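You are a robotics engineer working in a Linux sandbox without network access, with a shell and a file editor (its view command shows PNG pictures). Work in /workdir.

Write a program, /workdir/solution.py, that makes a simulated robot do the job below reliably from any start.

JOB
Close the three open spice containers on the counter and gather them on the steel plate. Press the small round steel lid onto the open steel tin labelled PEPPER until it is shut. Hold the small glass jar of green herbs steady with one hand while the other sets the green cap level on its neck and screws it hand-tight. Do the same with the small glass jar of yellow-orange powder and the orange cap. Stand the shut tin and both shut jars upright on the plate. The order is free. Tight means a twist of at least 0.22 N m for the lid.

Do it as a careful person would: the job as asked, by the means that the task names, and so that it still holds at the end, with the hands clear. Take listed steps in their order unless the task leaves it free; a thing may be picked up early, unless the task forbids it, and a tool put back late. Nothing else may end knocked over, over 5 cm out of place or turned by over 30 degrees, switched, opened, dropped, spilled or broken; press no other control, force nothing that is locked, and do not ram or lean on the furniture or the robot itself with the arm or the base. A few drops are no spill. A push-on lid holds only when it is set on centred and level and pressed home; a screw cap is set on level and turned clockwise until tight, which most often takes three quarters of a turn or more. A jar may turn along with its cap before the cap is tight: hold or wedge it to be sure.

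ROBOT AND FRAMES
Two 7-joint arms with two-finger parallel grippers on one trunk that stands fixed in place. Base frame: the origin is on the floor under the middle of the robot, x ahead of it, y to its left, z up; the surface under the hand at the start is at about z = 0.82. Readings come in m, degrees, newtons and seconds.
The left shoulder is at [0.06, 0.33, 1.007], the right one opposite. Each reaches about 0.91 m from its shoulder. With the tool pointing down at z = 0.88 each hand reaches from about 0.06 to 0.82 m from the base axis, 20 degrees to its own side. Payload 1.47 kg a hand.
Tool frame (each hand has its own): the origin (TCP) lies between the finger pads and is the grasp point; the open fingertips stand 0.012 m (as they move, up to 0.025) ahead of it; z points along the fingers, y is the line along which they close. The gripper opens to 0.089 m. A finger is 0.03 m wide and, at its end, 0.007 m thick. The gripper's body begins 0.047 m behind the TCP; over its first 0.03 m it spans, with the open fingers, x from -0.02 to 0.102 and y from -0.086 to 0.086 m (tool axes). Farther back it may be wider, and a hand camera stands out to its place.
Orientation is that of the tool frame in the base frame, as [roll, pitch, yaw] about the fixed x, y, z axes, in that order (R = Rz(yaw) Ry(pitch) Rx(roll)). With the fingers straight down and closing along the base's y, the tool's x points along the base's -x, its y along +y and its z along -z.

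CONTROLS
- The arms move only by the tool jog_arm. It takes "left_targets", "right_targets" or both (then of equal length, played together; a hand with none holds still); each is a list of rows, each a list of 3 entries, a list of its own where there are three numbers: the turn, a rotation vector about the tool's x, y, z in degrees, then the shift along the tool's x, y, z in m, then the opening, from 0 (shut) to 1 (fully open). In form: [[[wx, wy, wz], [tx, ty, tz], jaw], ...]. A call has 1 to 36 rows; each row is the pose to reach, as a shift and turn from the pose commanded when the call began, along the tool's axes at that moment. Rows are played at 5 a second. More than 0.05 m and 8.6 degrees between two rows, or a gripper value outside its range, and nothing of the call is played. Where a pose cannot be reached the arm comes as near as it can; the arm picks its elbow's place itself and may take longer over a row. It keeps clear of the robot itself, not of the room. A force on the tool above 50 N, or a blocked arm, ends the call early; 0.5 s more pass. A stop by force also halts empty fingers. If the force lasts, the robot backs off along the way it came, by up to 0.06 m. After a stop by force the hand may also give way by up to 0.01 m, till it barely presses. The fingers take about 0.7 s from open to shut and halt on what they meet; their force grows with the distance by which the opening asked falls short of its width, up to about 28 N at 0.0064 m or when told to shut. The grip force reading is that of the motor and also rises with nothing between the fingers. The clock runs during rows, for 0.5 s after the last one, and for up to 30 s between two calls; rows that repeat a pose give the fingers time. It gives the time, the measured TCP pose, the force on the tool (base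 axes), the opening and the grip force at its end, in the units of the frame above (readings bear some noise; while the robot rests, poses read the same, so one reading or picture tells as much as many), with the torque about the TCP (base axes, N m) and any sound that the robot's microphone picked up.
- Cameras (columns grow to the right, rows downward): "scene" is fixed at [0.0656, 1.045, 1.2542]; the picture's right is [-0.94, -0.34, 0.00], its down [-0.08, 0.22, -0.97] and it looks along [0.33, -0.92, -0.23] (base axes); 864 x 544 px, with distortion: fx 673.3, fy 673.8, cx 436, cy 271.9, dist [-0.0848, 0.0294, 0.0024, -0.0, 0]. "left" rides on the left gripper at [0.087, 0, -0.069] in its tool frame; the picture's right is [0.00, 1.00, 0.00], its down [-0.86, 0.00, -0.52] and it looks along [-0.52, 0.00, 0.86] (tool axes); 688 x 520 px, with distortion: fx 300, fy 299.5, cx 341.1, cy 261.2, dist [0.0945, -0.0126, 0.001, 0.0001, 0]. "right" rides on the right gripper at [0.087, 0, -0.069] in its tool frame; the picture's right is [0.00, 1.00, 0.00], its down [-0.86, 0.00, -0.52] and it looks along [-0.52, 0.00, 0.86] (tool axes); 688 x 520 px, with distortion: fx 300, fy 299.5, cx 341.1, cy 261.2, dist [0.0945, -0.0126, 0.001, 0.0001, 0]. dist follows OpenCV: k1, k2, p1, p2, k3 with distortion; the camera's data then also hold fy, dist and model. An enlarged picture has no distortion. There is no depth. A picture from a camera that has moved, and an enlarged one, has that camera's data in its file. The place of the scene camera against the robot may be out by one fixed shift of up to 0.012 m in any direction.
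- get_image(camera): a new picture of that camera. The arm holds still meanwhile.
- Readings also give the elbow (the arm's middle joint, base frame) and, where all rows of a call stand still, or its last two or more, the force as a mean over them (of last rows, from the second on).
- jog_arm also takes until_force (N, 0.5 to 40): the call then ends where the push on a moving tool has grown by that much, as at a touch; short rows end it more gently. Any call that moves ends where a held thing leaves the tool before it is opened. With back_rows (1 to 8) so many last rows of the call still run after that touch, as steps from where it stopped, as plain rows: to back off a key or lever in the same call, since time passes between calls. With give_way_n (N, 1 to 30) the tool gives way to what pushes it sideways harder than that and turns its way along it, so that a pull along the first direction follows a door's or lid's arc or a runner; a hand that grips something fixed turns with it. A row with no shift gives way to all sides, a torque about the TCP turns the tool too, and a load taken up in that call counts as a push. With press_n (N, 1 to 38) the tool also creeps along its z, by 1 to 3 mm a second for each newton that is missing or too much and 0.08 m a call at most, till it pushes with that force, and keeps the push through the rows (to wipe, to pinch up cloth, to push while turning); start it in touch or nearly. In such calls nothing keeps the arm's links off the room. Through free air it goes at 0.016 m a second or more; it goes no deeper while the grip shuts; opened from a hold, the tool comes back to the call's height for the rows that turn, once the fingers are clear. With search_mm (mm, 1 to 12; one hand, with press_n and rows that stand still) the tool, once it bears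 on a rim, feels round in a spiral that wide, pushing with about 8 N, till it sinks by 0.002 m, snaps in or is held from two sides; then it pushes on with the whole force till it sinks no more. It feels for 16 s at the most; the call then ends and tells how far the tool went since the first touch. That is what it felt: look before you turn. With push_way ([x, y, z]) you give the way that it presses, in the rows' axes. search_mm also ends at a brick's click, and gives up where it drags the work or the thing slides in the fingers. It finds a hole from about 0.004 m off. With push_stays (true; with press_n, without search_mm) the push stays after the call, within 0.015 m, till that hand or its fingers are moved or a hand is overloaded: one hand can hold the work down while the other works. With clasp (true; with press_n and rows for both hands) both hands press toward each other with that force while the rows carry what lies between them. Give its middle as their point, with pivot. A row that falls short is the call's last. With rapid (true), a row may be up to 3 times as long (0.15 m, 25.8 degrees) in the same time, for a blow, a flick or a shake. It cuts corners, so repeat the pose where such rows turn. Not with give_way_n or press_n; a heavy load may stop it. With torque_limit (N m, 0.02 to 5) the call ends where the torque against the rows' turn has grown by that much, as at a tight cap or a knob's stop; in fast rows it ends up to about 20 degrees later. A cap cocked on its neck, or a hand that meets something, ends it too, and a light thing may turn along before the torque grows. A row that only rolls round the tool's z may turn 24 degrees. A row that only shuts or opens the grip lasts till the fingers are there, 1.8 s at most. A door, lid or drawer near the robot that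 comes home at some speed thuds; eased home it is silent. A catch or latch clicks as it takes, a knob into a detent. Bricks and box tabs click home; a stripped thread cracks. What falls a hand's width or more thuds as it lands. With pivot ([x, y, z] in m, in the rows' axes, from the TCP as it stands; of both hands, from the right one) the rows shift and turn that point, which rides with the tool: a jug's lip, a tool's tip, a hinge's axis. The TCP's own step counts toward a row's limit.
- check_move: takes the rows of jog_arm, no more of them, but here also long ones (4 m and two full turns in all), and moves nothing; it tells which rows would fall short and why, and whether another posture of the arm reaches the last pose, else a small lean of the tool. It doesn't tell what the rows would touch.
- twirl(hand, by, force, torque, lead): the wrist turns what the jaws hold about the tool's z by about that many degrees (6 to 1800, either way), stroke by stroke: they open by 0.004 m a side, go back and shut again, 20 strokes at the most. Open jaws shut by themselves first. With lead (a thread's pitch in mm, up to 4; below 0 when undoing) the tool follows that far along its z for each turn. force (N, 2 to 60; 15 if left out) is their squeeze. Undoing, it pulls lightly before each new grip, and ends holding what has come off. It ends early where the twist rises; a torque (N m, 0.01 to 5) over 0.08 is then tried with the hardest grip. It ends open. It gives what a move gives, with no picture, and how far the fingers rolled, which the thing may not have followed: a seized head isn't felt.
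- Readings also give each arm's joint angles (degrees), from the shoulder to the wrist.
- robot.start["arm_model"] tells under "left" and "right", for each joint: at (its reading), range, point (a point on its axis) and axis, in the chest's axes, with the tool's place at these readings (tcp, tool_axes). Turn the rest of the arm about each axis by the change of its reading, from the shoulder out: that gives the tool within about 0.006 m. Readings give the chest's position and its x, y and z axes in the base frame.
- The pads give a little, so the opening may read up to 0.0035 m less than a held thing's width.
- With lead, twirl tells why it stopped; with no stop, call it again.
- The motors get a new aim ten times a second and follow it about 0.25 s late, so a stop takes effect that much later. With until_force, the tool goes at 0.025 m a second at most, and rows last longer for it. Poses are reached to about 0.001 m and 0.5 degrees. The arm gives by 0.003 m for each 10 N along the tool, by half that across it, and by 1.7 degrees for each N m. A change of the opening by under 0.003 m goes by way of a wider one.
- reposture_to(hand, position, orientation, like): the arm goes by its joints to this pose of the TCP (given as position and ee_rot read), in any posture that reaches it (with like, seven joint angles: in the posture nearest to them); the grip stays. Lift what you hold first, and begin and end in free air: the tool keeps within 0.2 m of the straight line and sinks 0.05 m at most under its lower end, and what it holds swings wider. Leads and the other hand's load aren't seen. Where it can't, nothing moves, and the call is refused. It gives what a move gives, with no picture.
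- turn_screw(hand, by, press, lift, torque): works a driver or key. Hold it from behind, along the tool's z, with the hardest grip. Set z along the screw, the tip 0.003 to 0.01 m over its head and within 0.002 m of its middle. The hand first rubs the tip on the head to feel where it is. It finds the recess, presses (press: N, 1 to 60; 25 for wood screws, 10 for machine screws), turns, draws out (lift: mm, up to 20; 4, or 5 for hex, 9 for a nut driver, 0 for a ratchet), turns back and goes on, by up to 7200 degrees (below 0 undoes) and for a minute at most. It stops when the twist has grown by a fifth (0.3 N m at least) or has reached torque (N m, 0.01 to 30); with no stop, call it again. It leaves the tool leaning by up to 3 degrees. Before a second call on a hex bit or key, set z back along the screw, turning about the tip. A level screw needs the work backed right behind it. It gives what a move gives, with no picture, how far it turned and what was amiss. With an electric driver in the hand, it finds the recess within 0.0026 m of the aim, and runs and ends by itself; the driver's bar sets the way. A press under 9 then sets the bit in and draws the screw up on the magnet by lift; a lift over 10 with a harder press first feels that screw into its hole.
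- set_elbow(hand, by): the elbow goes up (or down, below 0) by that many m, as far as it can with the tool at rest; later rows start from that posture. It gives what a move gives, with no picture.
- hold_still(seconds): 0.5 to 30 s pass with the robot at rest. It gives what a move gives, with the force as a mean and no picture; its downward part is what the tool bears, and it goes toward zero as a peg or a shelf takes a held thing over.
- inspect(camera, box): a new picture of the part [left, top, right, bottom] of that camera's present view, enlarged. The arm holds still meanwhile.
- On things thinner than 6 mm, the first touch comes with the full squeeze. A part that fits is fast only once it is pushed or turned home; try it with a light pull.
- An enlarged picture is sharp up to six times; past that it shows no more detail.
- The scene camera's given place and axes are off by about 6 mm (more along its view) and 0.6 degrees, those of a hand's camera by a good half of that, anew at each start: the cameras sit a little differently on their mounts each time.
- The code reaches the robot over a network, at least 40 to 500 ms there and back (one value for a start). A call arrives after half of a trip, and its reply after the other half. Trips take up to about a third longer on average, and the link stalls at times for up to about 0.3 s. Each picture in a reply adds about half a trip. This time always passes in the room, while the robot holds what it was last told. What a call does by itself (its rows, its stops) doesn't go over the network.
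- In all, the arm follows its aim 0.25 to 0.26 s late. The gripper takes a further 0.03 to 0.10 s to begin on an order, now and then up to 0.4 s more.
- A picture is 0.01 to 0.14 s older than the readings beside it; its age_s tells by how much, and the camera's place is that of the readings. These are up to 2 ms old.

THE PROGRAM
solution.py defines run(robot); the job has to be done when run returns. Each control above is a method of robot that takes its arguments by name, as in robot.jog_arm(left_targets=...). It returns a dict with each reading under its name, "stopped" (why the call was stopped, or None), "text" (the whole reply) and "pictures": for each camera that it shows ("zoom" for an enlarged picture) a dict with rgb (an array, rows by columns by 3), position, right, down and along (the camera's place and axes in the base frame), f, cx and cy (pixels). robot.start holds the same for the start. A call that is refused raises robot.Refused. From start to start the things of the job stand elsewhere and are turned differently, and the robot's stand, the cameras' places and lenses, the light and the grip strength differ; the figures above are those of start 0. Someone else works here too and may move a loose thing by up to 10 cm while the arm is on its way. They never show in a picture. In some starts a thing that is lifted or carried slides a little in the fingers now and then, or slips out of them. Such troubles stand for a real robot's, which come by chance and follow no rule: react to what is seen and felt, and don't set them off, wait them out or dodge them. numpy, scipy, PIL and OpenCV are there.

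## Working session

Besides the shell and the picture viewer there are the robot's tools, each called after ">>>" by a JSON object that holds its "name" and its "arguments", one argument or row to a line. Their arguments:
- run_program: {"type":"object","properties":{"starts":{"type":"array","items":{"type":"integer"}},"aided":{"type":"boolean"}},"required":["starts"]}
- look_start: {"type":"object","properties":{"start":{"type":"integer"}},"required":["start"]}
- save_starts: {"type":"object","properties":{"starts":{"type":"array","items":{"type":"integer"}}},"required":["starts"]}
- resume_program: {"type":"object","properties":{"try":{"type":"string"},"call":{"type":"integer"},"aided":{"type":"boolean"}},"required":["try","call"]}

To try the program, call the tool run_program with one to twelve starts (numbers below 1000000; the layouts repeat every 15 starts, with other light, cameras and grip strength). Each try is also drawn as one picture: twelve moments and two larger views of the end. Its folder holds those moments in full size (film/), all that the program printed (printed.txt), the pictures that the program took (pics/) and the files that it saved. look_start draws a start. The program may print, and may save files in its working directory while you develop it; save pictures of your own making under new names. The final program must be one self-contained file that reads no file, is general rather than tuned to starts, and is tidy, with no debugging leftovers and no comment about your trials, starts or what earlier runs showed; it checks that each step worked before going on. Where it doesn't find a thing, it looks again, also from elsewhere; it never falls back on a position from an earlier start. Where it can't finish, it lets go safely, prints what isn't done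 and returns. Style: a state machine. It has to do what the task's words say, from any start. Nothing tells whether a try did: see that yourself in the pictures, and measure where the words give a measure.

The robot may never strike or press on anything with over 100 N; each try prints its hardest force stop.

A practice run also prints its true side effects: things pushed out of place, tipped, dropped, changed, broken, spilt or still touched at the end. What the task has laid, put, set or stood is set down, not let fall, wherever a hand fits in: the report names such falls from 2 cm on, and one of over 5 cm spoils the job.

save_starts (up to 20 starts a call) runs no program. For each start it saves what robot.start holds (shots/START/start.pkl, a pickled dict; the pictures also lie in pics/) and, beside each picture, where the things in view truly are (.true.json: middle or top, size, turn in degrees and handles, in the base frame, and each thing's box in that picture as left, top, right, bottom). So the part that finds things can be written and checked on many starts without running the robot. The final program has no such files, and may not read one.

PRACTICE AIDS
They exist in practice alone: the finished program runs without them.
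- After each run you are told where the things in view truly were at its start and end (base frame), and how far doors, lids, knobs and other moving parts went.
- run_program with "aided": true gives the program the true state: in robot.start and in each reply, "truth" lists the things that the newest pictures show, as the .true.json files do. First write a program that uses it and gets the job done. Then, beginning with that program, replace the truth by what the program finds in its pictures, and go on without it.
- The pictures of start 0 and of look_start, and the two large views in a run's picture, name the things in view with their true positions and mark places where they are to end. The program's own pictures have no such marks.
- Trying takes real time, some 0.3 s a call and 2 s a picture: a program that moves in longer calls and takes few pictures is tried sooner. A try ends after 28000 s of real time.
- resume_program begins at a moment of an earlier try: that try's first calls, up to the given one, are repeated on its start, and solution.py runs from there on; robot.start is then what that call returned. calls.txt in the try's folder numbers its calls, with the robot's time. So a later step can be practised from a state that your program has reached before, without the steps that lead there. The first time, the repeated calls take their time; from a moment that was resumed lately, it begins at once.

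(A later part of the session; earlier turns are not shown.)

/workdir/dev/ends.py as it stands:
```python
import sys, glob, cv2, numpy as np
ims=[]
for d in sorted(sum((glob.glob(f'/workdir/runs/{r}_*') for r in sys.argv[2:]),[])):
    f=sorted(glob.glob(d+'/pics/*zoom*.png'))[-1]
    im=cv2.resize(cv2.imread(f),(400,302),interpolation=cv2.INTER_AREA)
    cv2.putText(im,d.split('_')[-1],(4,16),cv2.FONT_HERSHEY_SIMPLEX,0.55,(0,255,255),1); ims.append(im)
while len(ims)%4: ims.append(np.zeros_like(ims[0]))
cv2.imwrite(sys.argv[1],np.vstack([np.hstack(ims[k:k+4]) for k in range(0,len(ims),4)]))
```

View /tmp/x037.png

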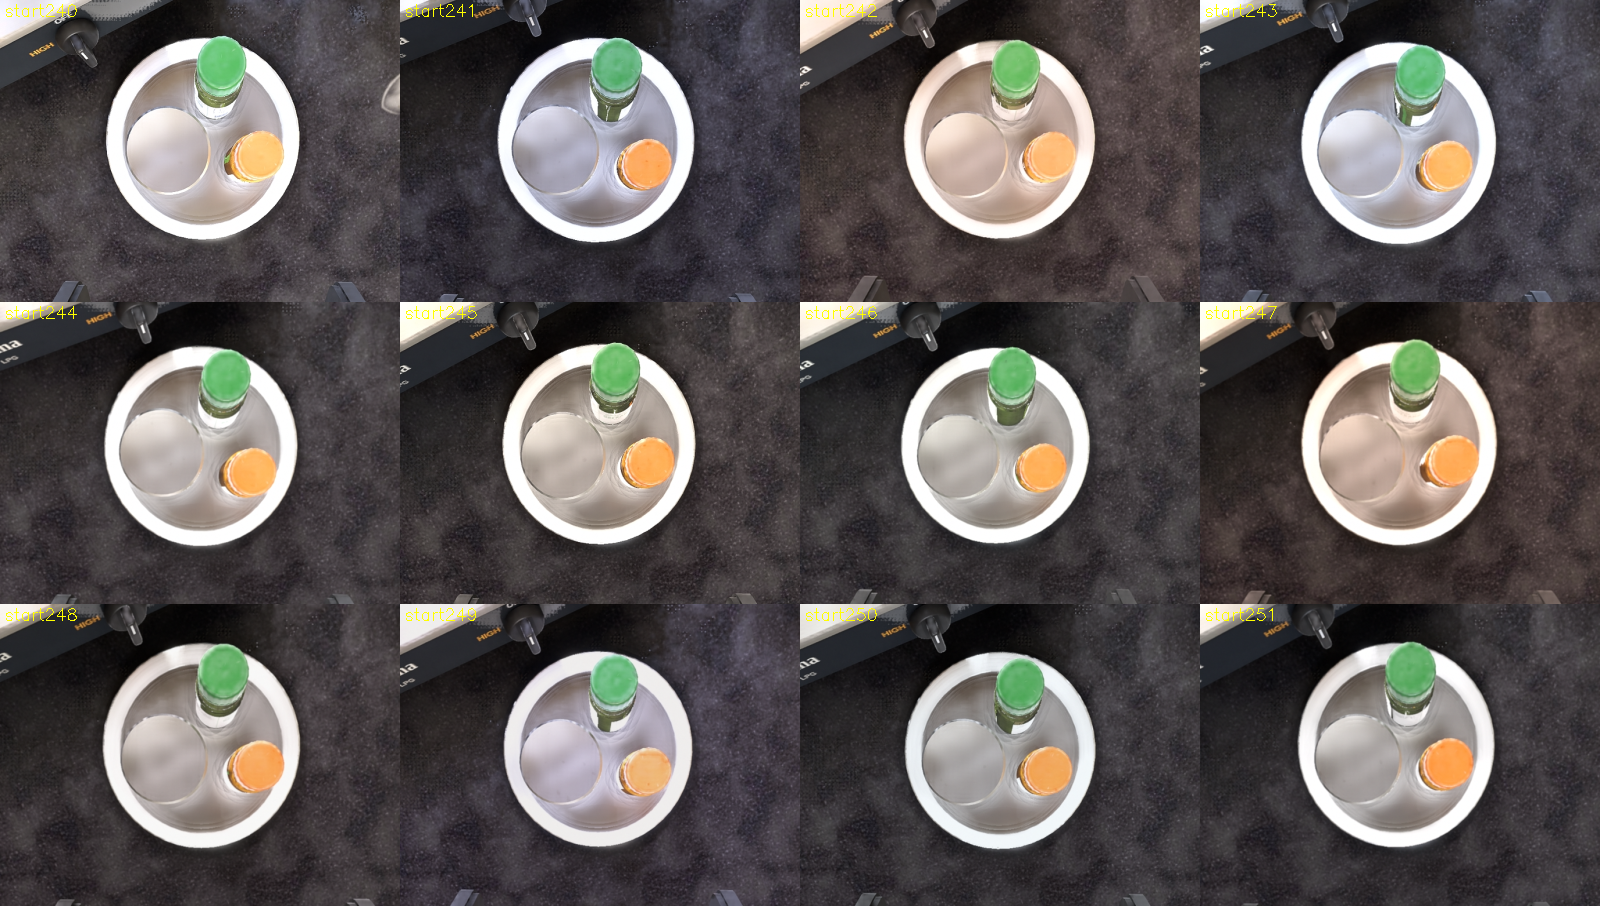

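>>> {"name": "run_program", "arguments": {
  "starts": [252,253,254,255,256,257,258,259,260,261,262,263],
  "aided": false
}}

```text
start 252: the program ran to its end; ended at 640 s after 434 calls; force stops 0; side effects: none; picture: runs/038_start252/film.png
truly, at the start (base frame, m): pepper tin middle [0.423, 0.089, 0.857], turned -114.0 degrees; steel dinner plate middle [0.64, 0.04, 0.83], turned -90.0 degrees; spice jar middle [0.554, -0.145, 0.87], turned -97.0 degrees; spice jar middle [0.422, -0.174, 0.87], turned 155.0 degrees; pepper tin lid middle [0.45, 0.22, 0.827], turned -90.0 degrees; lid middle [0.5, -0.02, 0.829], turned -90.0 degrees; lid middle [0.53, -0.22, 0.829], turned -90.0 degrees
truly, at the end (base frame, m): pepper tin middle [0.641, 0.077, 0.861], turned -134.0 degrees; steel dinner plate middle [0.64, 0.04, 0.83], turned -90.0 degrees; spice jar middle [0.68, 0.01, 0.874], turned -119.0 degrees; spice jar middle [0.605, 0.009, 0.874], turned 175.0 degrees; onion middle [0.53, -0.53, 0.859], turned -90.0 degrees; ginger root middle [0.46, -0.59, 0.834], turned -10.0 degrees
truly, parts that move: right burner knob turns from 0 (shut) to 180 (open) degrees: 0 at the start, 0 to 0 on the way, 0 at the end; lighter button slides from 0 (shut) to 14 (open) mm: -0 at the start, -0 to -0 on the way, -0 at the end; left burner knob turns from 0 (shut) to 180 (open) degrees: 0 at the start, 0 to 0 on the way, 0 at the end; left store cupboard door turns from 0 (shut) to 108 (open) degrees: 0 at the start, 0 to 0 on the way, 0 at the end; right pot cupboard door turns from 0 (shut) to 108 (open) degrees: 0 at the start, 0 to 0 on the way, 0 at the end; right store cupboard door turns from 0 (shut) to 108 (open) degrees: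 0 at the start, 0 to 0 on the way, 0 at the end

start 253: the program ran to its end; ended at 735 s after 462 calls; force stops 0; side effects: none; picture: runs/038_start253/film.png
truly, at the start (base frame, m): pepper tin middle [0.582, 0.083, 0.857], turned -34.0 degrees; steel dinner plate middle [0.638, 0.274, 0.83], turned 1.0 degrees; spice jar middle [0.379, 0.101, 0.87], turned 21.0 degrees; spice jar middle [0.353, -0.188, 0.87], turned -176.0 degrees; pepper tin lid middle [0.45, 0.32, 0.827], turned -90.0 degrees; lid middle [0.5, 0.08, 0.829], turned -90.0 degrees; lid middle [0.53, -0.12, 0.829], turned -90.0 degrees; right burner knob middle [0.766, 0.159, 0.873], turned to 0.0 degrees (shut 0.0, open 180.0)
truly, at the end (base frame, m): pepper tin middle [0.637, 0.308, 0.861], turned 11.0 degrees; steel dinner plate middle [0.638, 0.274, 0.83], turned 1.0 degrees; spice jar middle [0.676, 0.243, 0.874], turned -2.0 degrees; spice jar middle [0.599, 0.24, 0.874], turned -108.0 degrees; ginger root middle [0.46, -0.49, 0.834], turned -10.0 degrees; onion middle [0.53, -0.43, 0.859], turned -90.0 degrees; lid middle [0.599, 0.24, 0.919], turned -5.0 degrees; pepper tin lid middle [0.637, 0.308, 0.895], turned -49.0 degrees; dish cloth middle [0.501, -0.771, 0.821], its own corners [[0.325, -0.635, 0.821], [0.365, -0.936, 0.821], [0.667, -0.901, 0.821], [0.627, -0.601, 0.821]], 100% lying open
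truly, parts that move: right burner knob turns from 0 (shut) to 180 (open) degrees: 0 at the start, 0 to 0 on the way, 0 at the end; kitchen scale tare button slides from 0 (shut) to 2 (open) mm: -0 at the start, -0 to -0 on the way, -0 at the end; lighter button slides from 0 (shut) to 14 (open) mm: -0 at the start, -0 to -0 on the way, -0 at the end; left burner knob turns from 0 (shut) to 180 (open) degrees: 0 at the start, 0 to 0 on the way, 0 at the end

start 254: the program ran to its end; ended at 581 s after 416 calls; force stops 0; side effects: none; picture: runs/038_start254/film.png
truly, at the start (base frame, m): pepper tin middle [0.559, 0.31, 0.857], turned -81.0 degrees; steel dinner plate middle [0.64, 0.14, 0.83], turned -90.0 degrees; spice jar middle [0.433, 0.01, 0.87], turned -103.0 degrees; spice jar middle [0.43, -0.139, 0.87], turned -36.0 degrees; lid middle [0.53, -0.12, 0.829], turned -90.0 degrees; pepper tin lid middle [0.45, 0.32, 0.827], turned -90.0 degrees; lid middle [0.5, 0.08, 0.829], turned -90.0 degrees
truly, at the end (base frame, m): pepper tin middle [0.638, 0.174, 0.861], turned -94.0 degrees; steel dinner plate middle [0.64, 0.14, 0.83], turned -90.0 degrees; spice jar middle [0.677, 0.107, 0.874], turned -122.0 degrees; spice jar middle [0.601, 0.106, 0.874], turned 33.0 degrees; ginger root middle [0.46, -0.49, 0.834], turned -10.0 degrees; onion middle [0.53, -0.43, 0.859], turned -90.0 degrees; garlic bulb middle [0.56, -0.5, 0.846], turned -50.0 degrees; kitchen scale tare button middle [0.644, -0.625, 0.839], slid to -0.0 (shut 0.0, open 0.002); dish cloth middle [0.501, -0.771, 0.821], its own corners [[0.325, -0.635, 0.821], [0.365, -0.936, 0.821], [0.667, -0.901, 0.821], [0.627, -0.601, 0.821]], 100% lying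 open
truly, parts that move: right burner knob turns from 0 (shut) to 180 (open) degrees: 0 at the start, 0 to 0 on the way, 0 at the end; kitchen scale tare button slides from 0 (shut) to 2 (open) mm: -0 at the start, -0 to -0 on the way, -0 at the end; lighter button slides from 0 (shut) to 14 (open) mm: -0 at the start, -0 to -0 on the way, -0 at the end; left burner knob turns from 0 (shut) to 180 (open) degrees: 0 at the start, 0 to 0 on the way, 0 at the end; right pot cupboard door turns from 0 (shut) to 108 (open) degrees: 0 at the start, 0 to 0 on the way, 0 at the end; left store cupboard door turns from 0 (shut) to 108 (open) degrees: 0 at the start, 0 to 0 on the way, 0 at the end; right store cupboard door turns from 0 (shut) to 108 (open) degrees: 0 at the start, 0 to 0 on the way, 0 at the end

start 255: the program ran to its end; ended at 567 s after 387 calls; force stops 0; side effects: none; picture: runs/038_start255/film.png
truly, at the start (base frame, m): pepper tin middle [0.429, 0.116, 0.857], turned 174.0 degrees; steel dinner plate middle [0.692, 0.041, 0.83], turned -3.0 degrees; spice jar middle [0.434, -0.005, 0.87], turned 179.0 degrees; spice jar middle [0.443, -0.289, 0.87], turned -103.0 degrees; pepper tin lid middle [0.5, 0.27, 0.827], turned -90.0 degrees; lid middle [0.55, 0.03, 0.829], turned -90.0 degrees; lid middle [0.58, -0.17, 0.829], turned -90.0 degrees
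truly, at the end (base frame, m): pepper tin middle [0.693, 0.078, 0.861], turned -177.0 degrees; steel dinner plate middle [0.692, 0.041, 0.83], turned -3.0 degrees; spice jar middle [0.73, 0.01, 0.874], turned 145.0 degrees; spice jar middle [0.654, 0.01, 0.874], turned -40.0 degrees; ginger root middle [0.51, -0.54, 0.834], turned -10.0 degrees; onion middle [0.58, -0.48, 0.859], turned -90.0 degrees
truly, parts that move: right burner knob turns from 0 (shut) to 180 (open) degrees: 0 at the start, 0 to 0 on the way, 0 at the end; lighter button slides from 0 (shut) to 14 (open) mm: -0 at the start, -0 to -0 on the way, -0 at the end; left burner knob turns from 0 (shut) to 180 (open) degrees: 0 at the start, 0 to 0 on the way, 0 at the end; left store cupboard door turns from 0 (shut) to 108 (open) degrees: 0 at the start, 0 to 0 on the way, 0 at the end; right pot cupboard door turns from 0 (shut) to 108 (open) degrees: 0 at the start, 0 to 0 on the way, 0 at the end; right store cupboard door turns from 0 (shut) to 108 (open) degrees: 0 at the start, 0 to 0 on the way, 0 at the end

start 256: the program ran to its end; ended at 616 s after 394 calls; force stops 0; side effects: none; picture: runs/038_start256/film.png
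truly, at the start (base frame, m): pepper tin middle [0.359, 0.135, 0.857], turned 24.0 degrees; steel dinner plate middle [0.59, 0.14, 0.83], turned -90.0 degrees; spice jar middle [0.356, -0.032, 0.87], turned 46.0 degrees; spice jar middle [0.415, -0.275, 0.87], turned 123.0 degrees; lid middle [0.45, 0.08, 0.829], turned -90.0 degrees; pepper tin lid middle [0.4, 0.32, 0.827], turned -90.0 degrees; lid middle [0.48, -0.12, 0.829], turned -90.0 degrees; right burner knob middle [0.716, 0.159, 0.873], turned to 0.0 degrees (shut 0.0, open 180.0)
truly, at the end (base frame, m): pepper tin middle [0.591, 0.175, 0.861], turned 42.0 degrees; steel dinner plate middle [0.59, 0.14, 0.83], turned -90.0 degrees; spice jar middle [0.628, 0.107, 0.874], turned 39.0 degrees; spice jar middle [0.552, 0.109, 0.874], turned 157.0 degrees; ginger root middle [0.41, -0.49, 0.834], turned -10.0 degrees; onion middle [0.48, -0.43, 0.859], turned -90.0 degrees; garlic bulb middle [0.51, -0.5, 0.846], turned -50.0 degrees; dish cloth middle [0.451, -0.771, 0.821], its own corners [[0.275, -0.635, 0.821], [0.315, -0.936, 0.821], [0.617, -0.901, 0.821], [0.577, -0.601, 0.821]], 100% lying open
truly, parts that move: right burner knob turns from 0 (shut) to 180 (open) degrees: 0 at the start, 0 to 0 on the way, 0 at the end; lighter button slides from 0 (shut) to 14 (open) mm: -0 at the start, -0 to -0 on the way, -0 at the end; kitchen scale tare button slides from 0 (shut) to 2 (open) mm: -0 at the start, -0 to -0 on the way, -0 at the end; left burner knob turns from 0 (shut) to 180 (open) degrees: 0 at the start, 0 to 0 on the way, 0 at the end

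start 257: the program ran to its end; ended at 760 s after 460 calls; force stops 0; side effects: none; picture: runs/038_start257/film.png
truly, at the start (base frame, m): pepper tin middle [0.395, 0.005, 0.857], turned -39.0 degrees; steel dinner plate middle [0.64, 0.04, 0.83], turned -90.0 degrees; spice jar middle [0.445, -0.12, 0.87], turned -48.0 degrees; spice jar middle [0.386, -0.498, 0.87], turned -177.0 degrees; lid middle [0.5, -0.02, 0.829], turned -90.0 degrees; pepper tin lid middle [0.45, 0.22, 0.827], turned -90.0 degrees; lid middle [0.53, -0.22, 0.829], turned -90.0 degrees; onion middle [0.53, -0.53, 0.859], turned -90.0 degrees; ginger root middle [0.46, -0.59, 0.834], turned -10.0 degrees; right burner knob middle [0.766, 0.059, 0.873], turned to 0.0 degrees (shut 0.0, open 180.0)
truly, at the end (base frame, m): pepper tin middle [0.641, 0.076, 0.861], turned -59.0 degrees; steel dinner plate middle [0.64, 0.04, 0.83], turned -90.0 degrees; spice jar middle [0.68, 0.007, 0.874], turned -66.0 degrees; spice jar middle [0.605, 0.006, 0.874], turned -118.0 degrees; onion middle [0.53, -0.53, 0.859], turned -90.0 degrees; ginger root middle [0.46, -0.59, 0.834], turned -10.0 degrees; garlic bulb middle [0.56, -0.6, 0.846], turned -50.0 degrees
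truly, parts that move: right burner knob turns from 0 (shut) to 180 (open) degrees: 0 at the start, 0 to 0 on the way, 0 at the end; left burner knob turns from 0 (shut) to 180 (open) degrees: 0 at the start, 0 to 0 on the way, 0 at the end; left store cupboard door turns from 0 (shut) to 108 (open) degrees: 0 at the start, 0 to 0 on the way, 0 at the end; right pot cupboard door turns from 0 (shut) to 108 (open) degrees: 0 at the start, 0 to 0 on the way, 0 at the end; right store cupboard door turns from 0 (shut) to 108 (open) degrees: 0 at the start, 0 to 0 on the way, 0 at the end; kitchen scale tare button slides from 0 (shut) to 2 (open) mm: -0 at the start, -0 to -0 on the way, -0 at the end; top right drawer unit drawer slides from 0 (shut) to 475 (open) mm: 0 at the start, 0 to 0 on the way, 0 at the end; second right drawer unit drawer slides from 0 (shut) to 475 (open) mm: 0 at the start, 0 to 0 on the way, 0 at the end
GATHER: the green jar has slid down in the fingers

start 258: the program ran to its end; ended at 538 s after 385 calls; force stops 0; side effects: none; picture: runs/038_start258/film.png
truly, at the start (base frame, m): pepper tin middle [0.513, 0.161, 0.857], turned 25.0 degrees; steel dinner plate middle [0.69, 0.09, 0.83], turned -90.0 degrees; spice jar middle [0.591, -0.086, 0.87], turned 33.0 degrees; spice jar middle [0.549, -0.322, 0.87], turned -39.0 degrees; lid middle [0.55, 0.03, 0.829], turned -90.0 degrees; pepper tin lid middle [0.5, 0.27, 0.827], turned -90.0 degrees; lid middle [0.58, -0.17, 0.829], turned -90.0 degrees
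truly, at the end (base frame, m): pepper tin middle [0.688, 0.127, 0.861], turned -3.0 degrees; steel dinner plate middle [0.69, 0.09, 0.83], turned -90.0 degrees; spice jar middle [0.725, 0.056, 0.874], turned 8.0 degrees; spice jar middle [0.652, 0.06, 0.874], turned 3.0 degrees; ginger root middle [0.51, -0.54, 0.834], turned -10.0 degrees; onion middle [0.58, -0.48, 0.859], turned -90.0 degrees
truly, parts that move: right burner knob turns from 0 (shut) to 180 (open) degrees: 0 at the start, 0 to 0 on the way, 0 at the end; lighter button slides from 0 (shut) to 14 (open) mm: -0 at the start, -0 to -0 on the way, -0 at the end; left burner knob turns from 0 (shut) to 180 (open) degrees: 0 at the start, 0 to 0 on the way, 0 at the end; left store cupboard door turns from 0 (shut) to 108 (open) degrees: 0 at the start, 0 to 0 on the way, 0 at the end; right store cupboard door turns from 0 (shut) to 108 (open) degrees: 0 at the start, 0 to 0 on the way, 0 at the end; kitchen scale tare button slides from 0 (shut) to 2 (open) mm: -0 at the start, -0 to -0 on the way, -0 at the end

start 259: the program ran to its end; ended at 596 s after 379 calls; force stops 0; side effects: none; picture: runs/038_start259/film.png
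truly, at the start (base frame, m): pepper tin middle [0.585, 0.344, 0.857], turned -148.0 degrees; steel dinner plate middle [0.64, 0.14, 0.83], turned -90.0 degrees; spice jar middle [0.434, 0.013, 0.87], turned -50.0 degrees; spice jar middle [0.4, -0.345, 0.87], turned -115.0 degrees; lid middle [0.53, -0.12, 0.829], turned -90.0 degrees; lid middle [0.5, 0.08, 0.829], turned -90.0 degrees; pepper tin lid middle [0.45, 0.32, 0.827], turned -90.0 degrees; onion middle [0.53, -0.43, 0.859], turned -90.0 degrees
truly, at the end (base frame, m): pepper tin middle [0.639, 0.175, 0.861], turned -165.0 degrees; steel dinner plate middle [0.64, 0.14, 0.83], turned -90.0 degrees; spice jar middle [0.677, 0.108, 0.874], turned -70.0 degrees; spice jar middle [0.601, 0.108, 0.874], turned -36.0 degrees; ginger root middle [0.46, -0.49, 0.834], turned -10.0 degrees; onion middle [0.53, -0.43, 0.859], turned -90.0 degrees; garlic bulb middle [0.56, -0.5, 0.846], turned -50.0 degrees; kitchen scale tare button middle [0.644, -0.625, 0.839], slid to -0.0 (shut 0.0, open 0.002); dish cloth middle [0.501, -0.771, 0.821], its own corners [[0.325, -0.635, 0.821], [0.365, -0.936, 0.821], [0.667, -0.902, 0.821], [0.627, -0.602, 0.821]], 100% lying open
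truly, parts that move: right burner knob turns from 0 (shut) to 180 (open) degrees: 0 at the start, 0 to 0 on the way, 0 at the end; kitchen scale tare button slides from 0 (shut) to 2 (open) mm: -0 at the start, -0 to -0 on the way, -0 at the end; left burner knob turns from 0 (shut) to 180 (open) degrees: 0 at the start, 0 to 0 on the way, 0 at the end; right pot cupboard door turns from 0 (shut) to 108 (open) degrees: 0 at the start, 0 to 0 on the way, 0 at the end; left store cupboard door turns from 0 (shut) to 108 (open) degrees: 0 at the start, 0 to 0 on the way, 0 at the end; right store cupboard door turns from 0 (shut) to 108 (open) degrees: 0 at the start, 0 to 0 on the way, 0 at the end; top right drawer unit drawer slides from 0 (shut) to 475 (open) mm: 0 at the start, 0 to 0 on the way, 0 at the end

start 260: the program ran to its end; ended at 848 s after 543 calls; force stops 0; side effects: none; picture: runs/038_start260/film.png
truly, at the start (base frame, m): pepper tin middle [0.61, 0.302, 0.857], turned 66.0 degrees; steel dinner plate middle [0.69, 0.04, 0.83], turned -90.0 degrees; spice jar middle [0.474, -0.084, 0.87], turned -90.0 degrees; spice jar middle [0.547, -0.384, 0.87], turned 155.0 degrees; lid middle [0.58, -0.22, 0.829], turned -90.0 degrees; pepper tin lid middle [0.5, 0.22, 0.827], turned -90.0 degrees; lid middle [0.55, -0.02, 0.829], turned -90.0 degrees; onion middle [0.58, -0.53, 0.859], turned -90.0 degrees
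truly, at the end (base frame, m): pepper tin middle [0.692, 0.075, 0.861], turned 43.0 degrees; steel dinner plate middle [0.69, 0.04, 0.83], turned -90.0 degrees; spice jar middle [0.729, 0.008, 0.874], turned -111.0 degrees; spice jar middle [0.655, 0.01, 0.874], turned -155.0 degrees; ginger root middle [0.51, -0.59, 0.834], turned -10.0 degrees; onion middle [0.58, -0.53, 0.859], turned -90.0 degrees
truly, parts that move: right burner knob turns from 0 (shut) to 180 (open) degrees: 0 at the start, 0 to 0 on the way, 0 at the end; lighter button slides from 0 (shut) to 14 (open) mm: -0 at the start, -0 to -0 on the way, -0 at the end; left burner knob turns from 0 (shut) to 180 (open) degrees: 0 at the start, 0 to 0 on the way, 0 at the end; right pot cupboard door turns from 0 (shut) to 108 (open) degrees: 0 at the start, 0 to 0 on the way, 0 at the end; left store cupboard door turns from 0 (shut) to 108 (open) degrees: 0 at the start, 0 to 0 on the way, 0 at the end; top right drawer unit drawer slides from 0 (shut) to 475 (open) mm: 0 at the start, 0 to 0 on the way, 0 at the end; right store cupboard door turns from 0 (shut) to 108 (open) degrees: 0 at the start, 0 to 0 on the way, 0 at the end
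SET_LID: the lid does not go onto the tin
MAKE_ROOM: the orange jar has slid down in the fingers
GATHER: the orange jar has slid down in the fingers

start 261: the program ran to its end; ended at 585 s after 380 calls; force stops 0; side effects: none; picture: runs/038_start261/film.png
truly, at the start (base frame, m): pepper tin middle [0.396, 0.102, 0.857], turned 43.0 degrees; steel dinner plate middle [0.64, 0.09, 0.83], turned -90.0 degrees; spice jar middle [0.516, -0.1, 0.87], turned 91.0 degrees; spice jar middle [0.487, -0.265, 0.87], turned 72.0 degrees; lid middle [0.5, 0.03, 0.829], turned -90.0 degrees; lid middle [0.53, -0.17, 0.829], turned -90.0 degrees; pepper tin lid middle [0.45, 0.27, 0.827], turned -90.0 degrees; onion middle [0.53, -0.48, 0.859], turned -90.0 degrees; ginger root middle [0.46, -0.54, 0.834], turned -10.0 degrees; garlic bulb middle [0.56, -0.55, 0.846], turned -50.0 degrees; milk pan middle [0.75, -0.29, 0.869], turned -110.0 degrees; right burner knob middle [0.766, 0.109, 0.873], turned to 0.0 degrees (shut 0.0, open 180.0)
truly, at the end (base frame, m): pepper tin middle [0.641, 0.126, 0.861], turned 26.0 degrees; steel dinner plate middle [0.64, 0.09, 0.83], turned -90.0 degrees; spice jar middle [0.677, 0.057, 0.874], turned 70.0 degrees; spice jar middle [0.604, 0.06, 0.874], turned 103.0 degrees; ginger root middle [0.46, -0.54, 0.834], turned -10.0 degrees; onion middle [0.53, -0.48, 0.859], turned -90.0 degrees; garlic bulb middle [0.56, -0.55, 0.846], turned -50.0 degrees
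truly, parts that move: right burner knob turns from 0 (shut) to 180 (open) degrees: 0 at the start, 0 to 0 on the way, 0 at the end; lighter button slides from 0 (shut) to 14 (open) mm: -0 at the start, -0 to -0 on the way, -0 at the end; left burner knob turns from 0 (shut) to 180 (open) degrees: 0 at the start, 0 to 0 on the way, 0 at the end; kitchen scale tare button slides from 0 (shut) to 2 (open) mm: -0 at the start, -0 to -0 on the way, -0 at the end

start 262: the program ran to its end; ended at 637 s after 441 calls; force stops 0; side effects: none; picture: runs/038_start262/film.png
truly, at the start (base frame, m): pepper tin middle [0.522, 0.315, 0.857], turned -3.0 degrees; steel dinner plate middle [0.64, 0.04, 0.83], turned -90.0 degrees; spice jar middle [0.498, -0.158, 0.87], turned -120.0 degrees; spice jar middle [0.464, -0.367, 0.87], turned -68.0 degrees; pepper tin lid middle [0.45, 0.22, 0.827], turned -90.0 degrees; lid middle [0.5, -0.02, 0.829], turned -90.0 degrees; lid middle [0.53, -0.22, 0.829], turned -90.0 degrees
truly, at the end (base frame, m): pepper tin middle [0.641, 0.077, 0.861], turned -55.0 degrees; steel dinner plate middle [0.64, 0.04, 0.83], turned -90.0 degrees; spice jar middle [0.678, 0.007, 0.874], turned -130.0 degrees; spice jar middle [0.604, 0.006, 0.874], turned -28.0 degrees; onion middle [0.53, -0.53, 0.859], turned -90.0 degrees; ginger root middle [0.46, -0.59, 0.834], turned -10.0 degrees; garlic bulb middle [0.56, -0.6, 0.846], turned -50.0 degrees
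truly, parts that move: right burner knob turns from 0 (shut) to 180 (open) degrees: 0 at the start, 0 to 0 on the way, 0 at the end; left burner knob turns from 0 (shut) to 180 (open) degrees: 0 at the start, 0 to 0 on the way, 0 at the end; right pot cupboard door turns from 0 (shut) to 108 (open) degrees: 0 at the start, 0 to 0 on the way, 0 at the end; left store cupboard door turns from 0 (shut) to 108 (open) degrees: 0 at the start, 0 to 0 on the way, 0 at the end; right store cupboard door turns from 0 (shut) to 108 (open) degrees: 0 at the start, 0 to 0 on the way, 0 at the end; kitchen scale tare button slides from 0 (shut) to 2 (open) mm: -0 at the start, -0 to -0 on the way, -0 at the end; top right drawer unit drawer slides from 0 (shut) to 475 (open) mm: 0 at the start, 0 to 0 on the way, 0 at the end

start 263: the program ran to its end; ended at 715 s after 452 calls; force stops 0; side effects: none; picture: runs/038_start263/film.png
truly, at the start (base frame, m): pepper tin middle [0.467, 0.142, 0.857], turned 43.0 degrees; steel dinner plate middle [0.64, 0.09, 0.83], turned -90.0 degrees; spice jar middle [0.363, 0.104, 0.87], turned -64.0 degrees; spice jar middle [0.592, -0.327, 0.87], turned 106.0 degrees; lid middle [0.53, -0.17, 0.829], turned -90.0 degrees; pepper tin lid middle [0.45, 0.27, 0.827], turned -90.0 degrees; lid middle [0.5, 0.03, 0.829], turned -90.0 degrees; onion middle [0.53, -0.48, 0.859], turned -90.0 degrees
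truly, at the end (base frame, m): pepper tin middle [0.641, 0.127, 0.861], turned 19.0 degrees; steel dinner plate middle [0.64, 0.09, 0.83], turned -90.0 degrees; spice jar middle [0.677, 0.059, 0.874], turned -63.0 degrees; spice jar middle [0.603, 0.059, 0.874], turned 152.0 degrees; ginger root middle [0.46, -0.54, 0.834], turned -10.0 degrees; onion middle [0.53, -0.48, 0.859], turned -90.0 degrees
truly, parts that move: right burner knob turns from 0 (shut) to 180 (open) degrees: 0 at the start, 0 to 0 on the way, 0 at the end; lighter button slides from 0 (shut) to 14 (open) mm: -0 at the start, -0 to -0 on the way, -0 at the end; left burner knob turns from 0 (shut) to 180 (open) degrees: 0 at the start, 0 to 0 on the way, 0 at the end; left store cupboard door turns from 0 (shut) to 108 (open) degrees: 0 at the start, 0 to 0 on the way, 0 at the end; right pot cupboard door turns from 0 (shut) to 108 (open) degrees: 0 at the start, 0 to 0 on the way, 0 at the end; kitchen scale tare button slides from 0 (shut) to 2 (open) mm: -0 at the start, -0 to -0 on the way, -0 at the end; gas cock turns from 0 (shut) to 90 (open) degrees: 90 at the start, 90 to 90 on the way, 90 at the end; right store cupboard door turns from 0 (shut) to 108 (open) degrees: 0 at the start, 0 to 0 on the way, 0 at the end
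GATHER: the green jar has slid down in the fingers
```

```bash
cd /workdir; python dev/ends.py /tmp/x038.png 038; head -c 1500 runs/038_start260/calls.txt; echo; grep -c . runs/038_start260/calls.txt; grep -il "snap" runs/03[78]_*/calls.txt | wc -l
```

```text
1 4.2 s reposture_to
2 5.0 s jog_arm
3 9.0 s reposture_to
4 9.9 s jog_arm
5 10.1 s get_image
6 10.4 s get_image
7 17.2 s reposture_to
8 18.1 s jog_arm
9 20.2 s jog_arm
10 21.3 s jog_arm
11 21.6 s inspect
12 21.9 s inspect
13 22.9 s jog_arm
14 27.2 s jog_arm
15 28.3 s jog_arm
16 28.4 s inspect
17 28.8 s inspect
18 30.1 s jog_arm
19 32.0 s reposture_to
20 32.9 s jog_arm
21 36.2 s jog_arm
22 37.3 s jog_arm
23 38.4 s jog_arm
24 38.6 s inspect
25 38.9 s inspect
26 43.1 s jog_arm
27 43.3 s inspect
28 43.6 s inspect
29 45.1 s jog_arm
30 47.5 s reposture_to
31 48.4 s jog_arm
32 49.3 s jog_arm
33 52.8 s jog_arm
34 53.0 s inspect
35 54.2 s jog_arm
36 55.9 s jog_arm
37 57.0 s jog_arm
38 60.7 s jog_arm
39 62.2 s jog_arm
40 64.1 s jog_arm
41 65.2 s jog_arm
42 66.3 s jog_arm
43 68.2 s jog_arm
44 69.4 s jog_arm
45 70.5 s jog_arm
46 72.3 s jog_arm
47 73.6 s jog_arm
48 74.7 s jog_arm
49 76.5 s jog_arm
50 77.6 s jog_arm
51 78.7 s jog_arm
52 80.5 s jog_arm
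53 81.6 s jog_arm
54 82.5 s jog_arm
55 83.8 s jog_arm
56 85.7 s jog_arm
57 86.8 s jog_arm
58 87.0 s inspect
59 89.0 s jog_arm
60 89.9 s jog_arm
61 95.6 s jog_arm
62 96.9 s jog_arm
63 98.5 s jog_arm
64 99.6 s jog_arm
65 100.7 s jog_arm
66 102.3 s jog_arm
67 103.3 s jog_arm
68 104.4 s jog_arm
69 106.2 s jog_arm
70 107.4 s jog_arm
71 108.5 s jog_arm
72 110.2 s jog_arm
73 111.2 s jog_arm
74 112.3 s jog_arm
75 114.2 s jog_arm
76 115.3 s jog_arm
77 116.6 s jog_arm
78 118.2 s jog_arm
79 119.1 s jog_arm
80 120.0 s jog_arm
81 121.3 s jog_arm
82 123.7 
543
0
```

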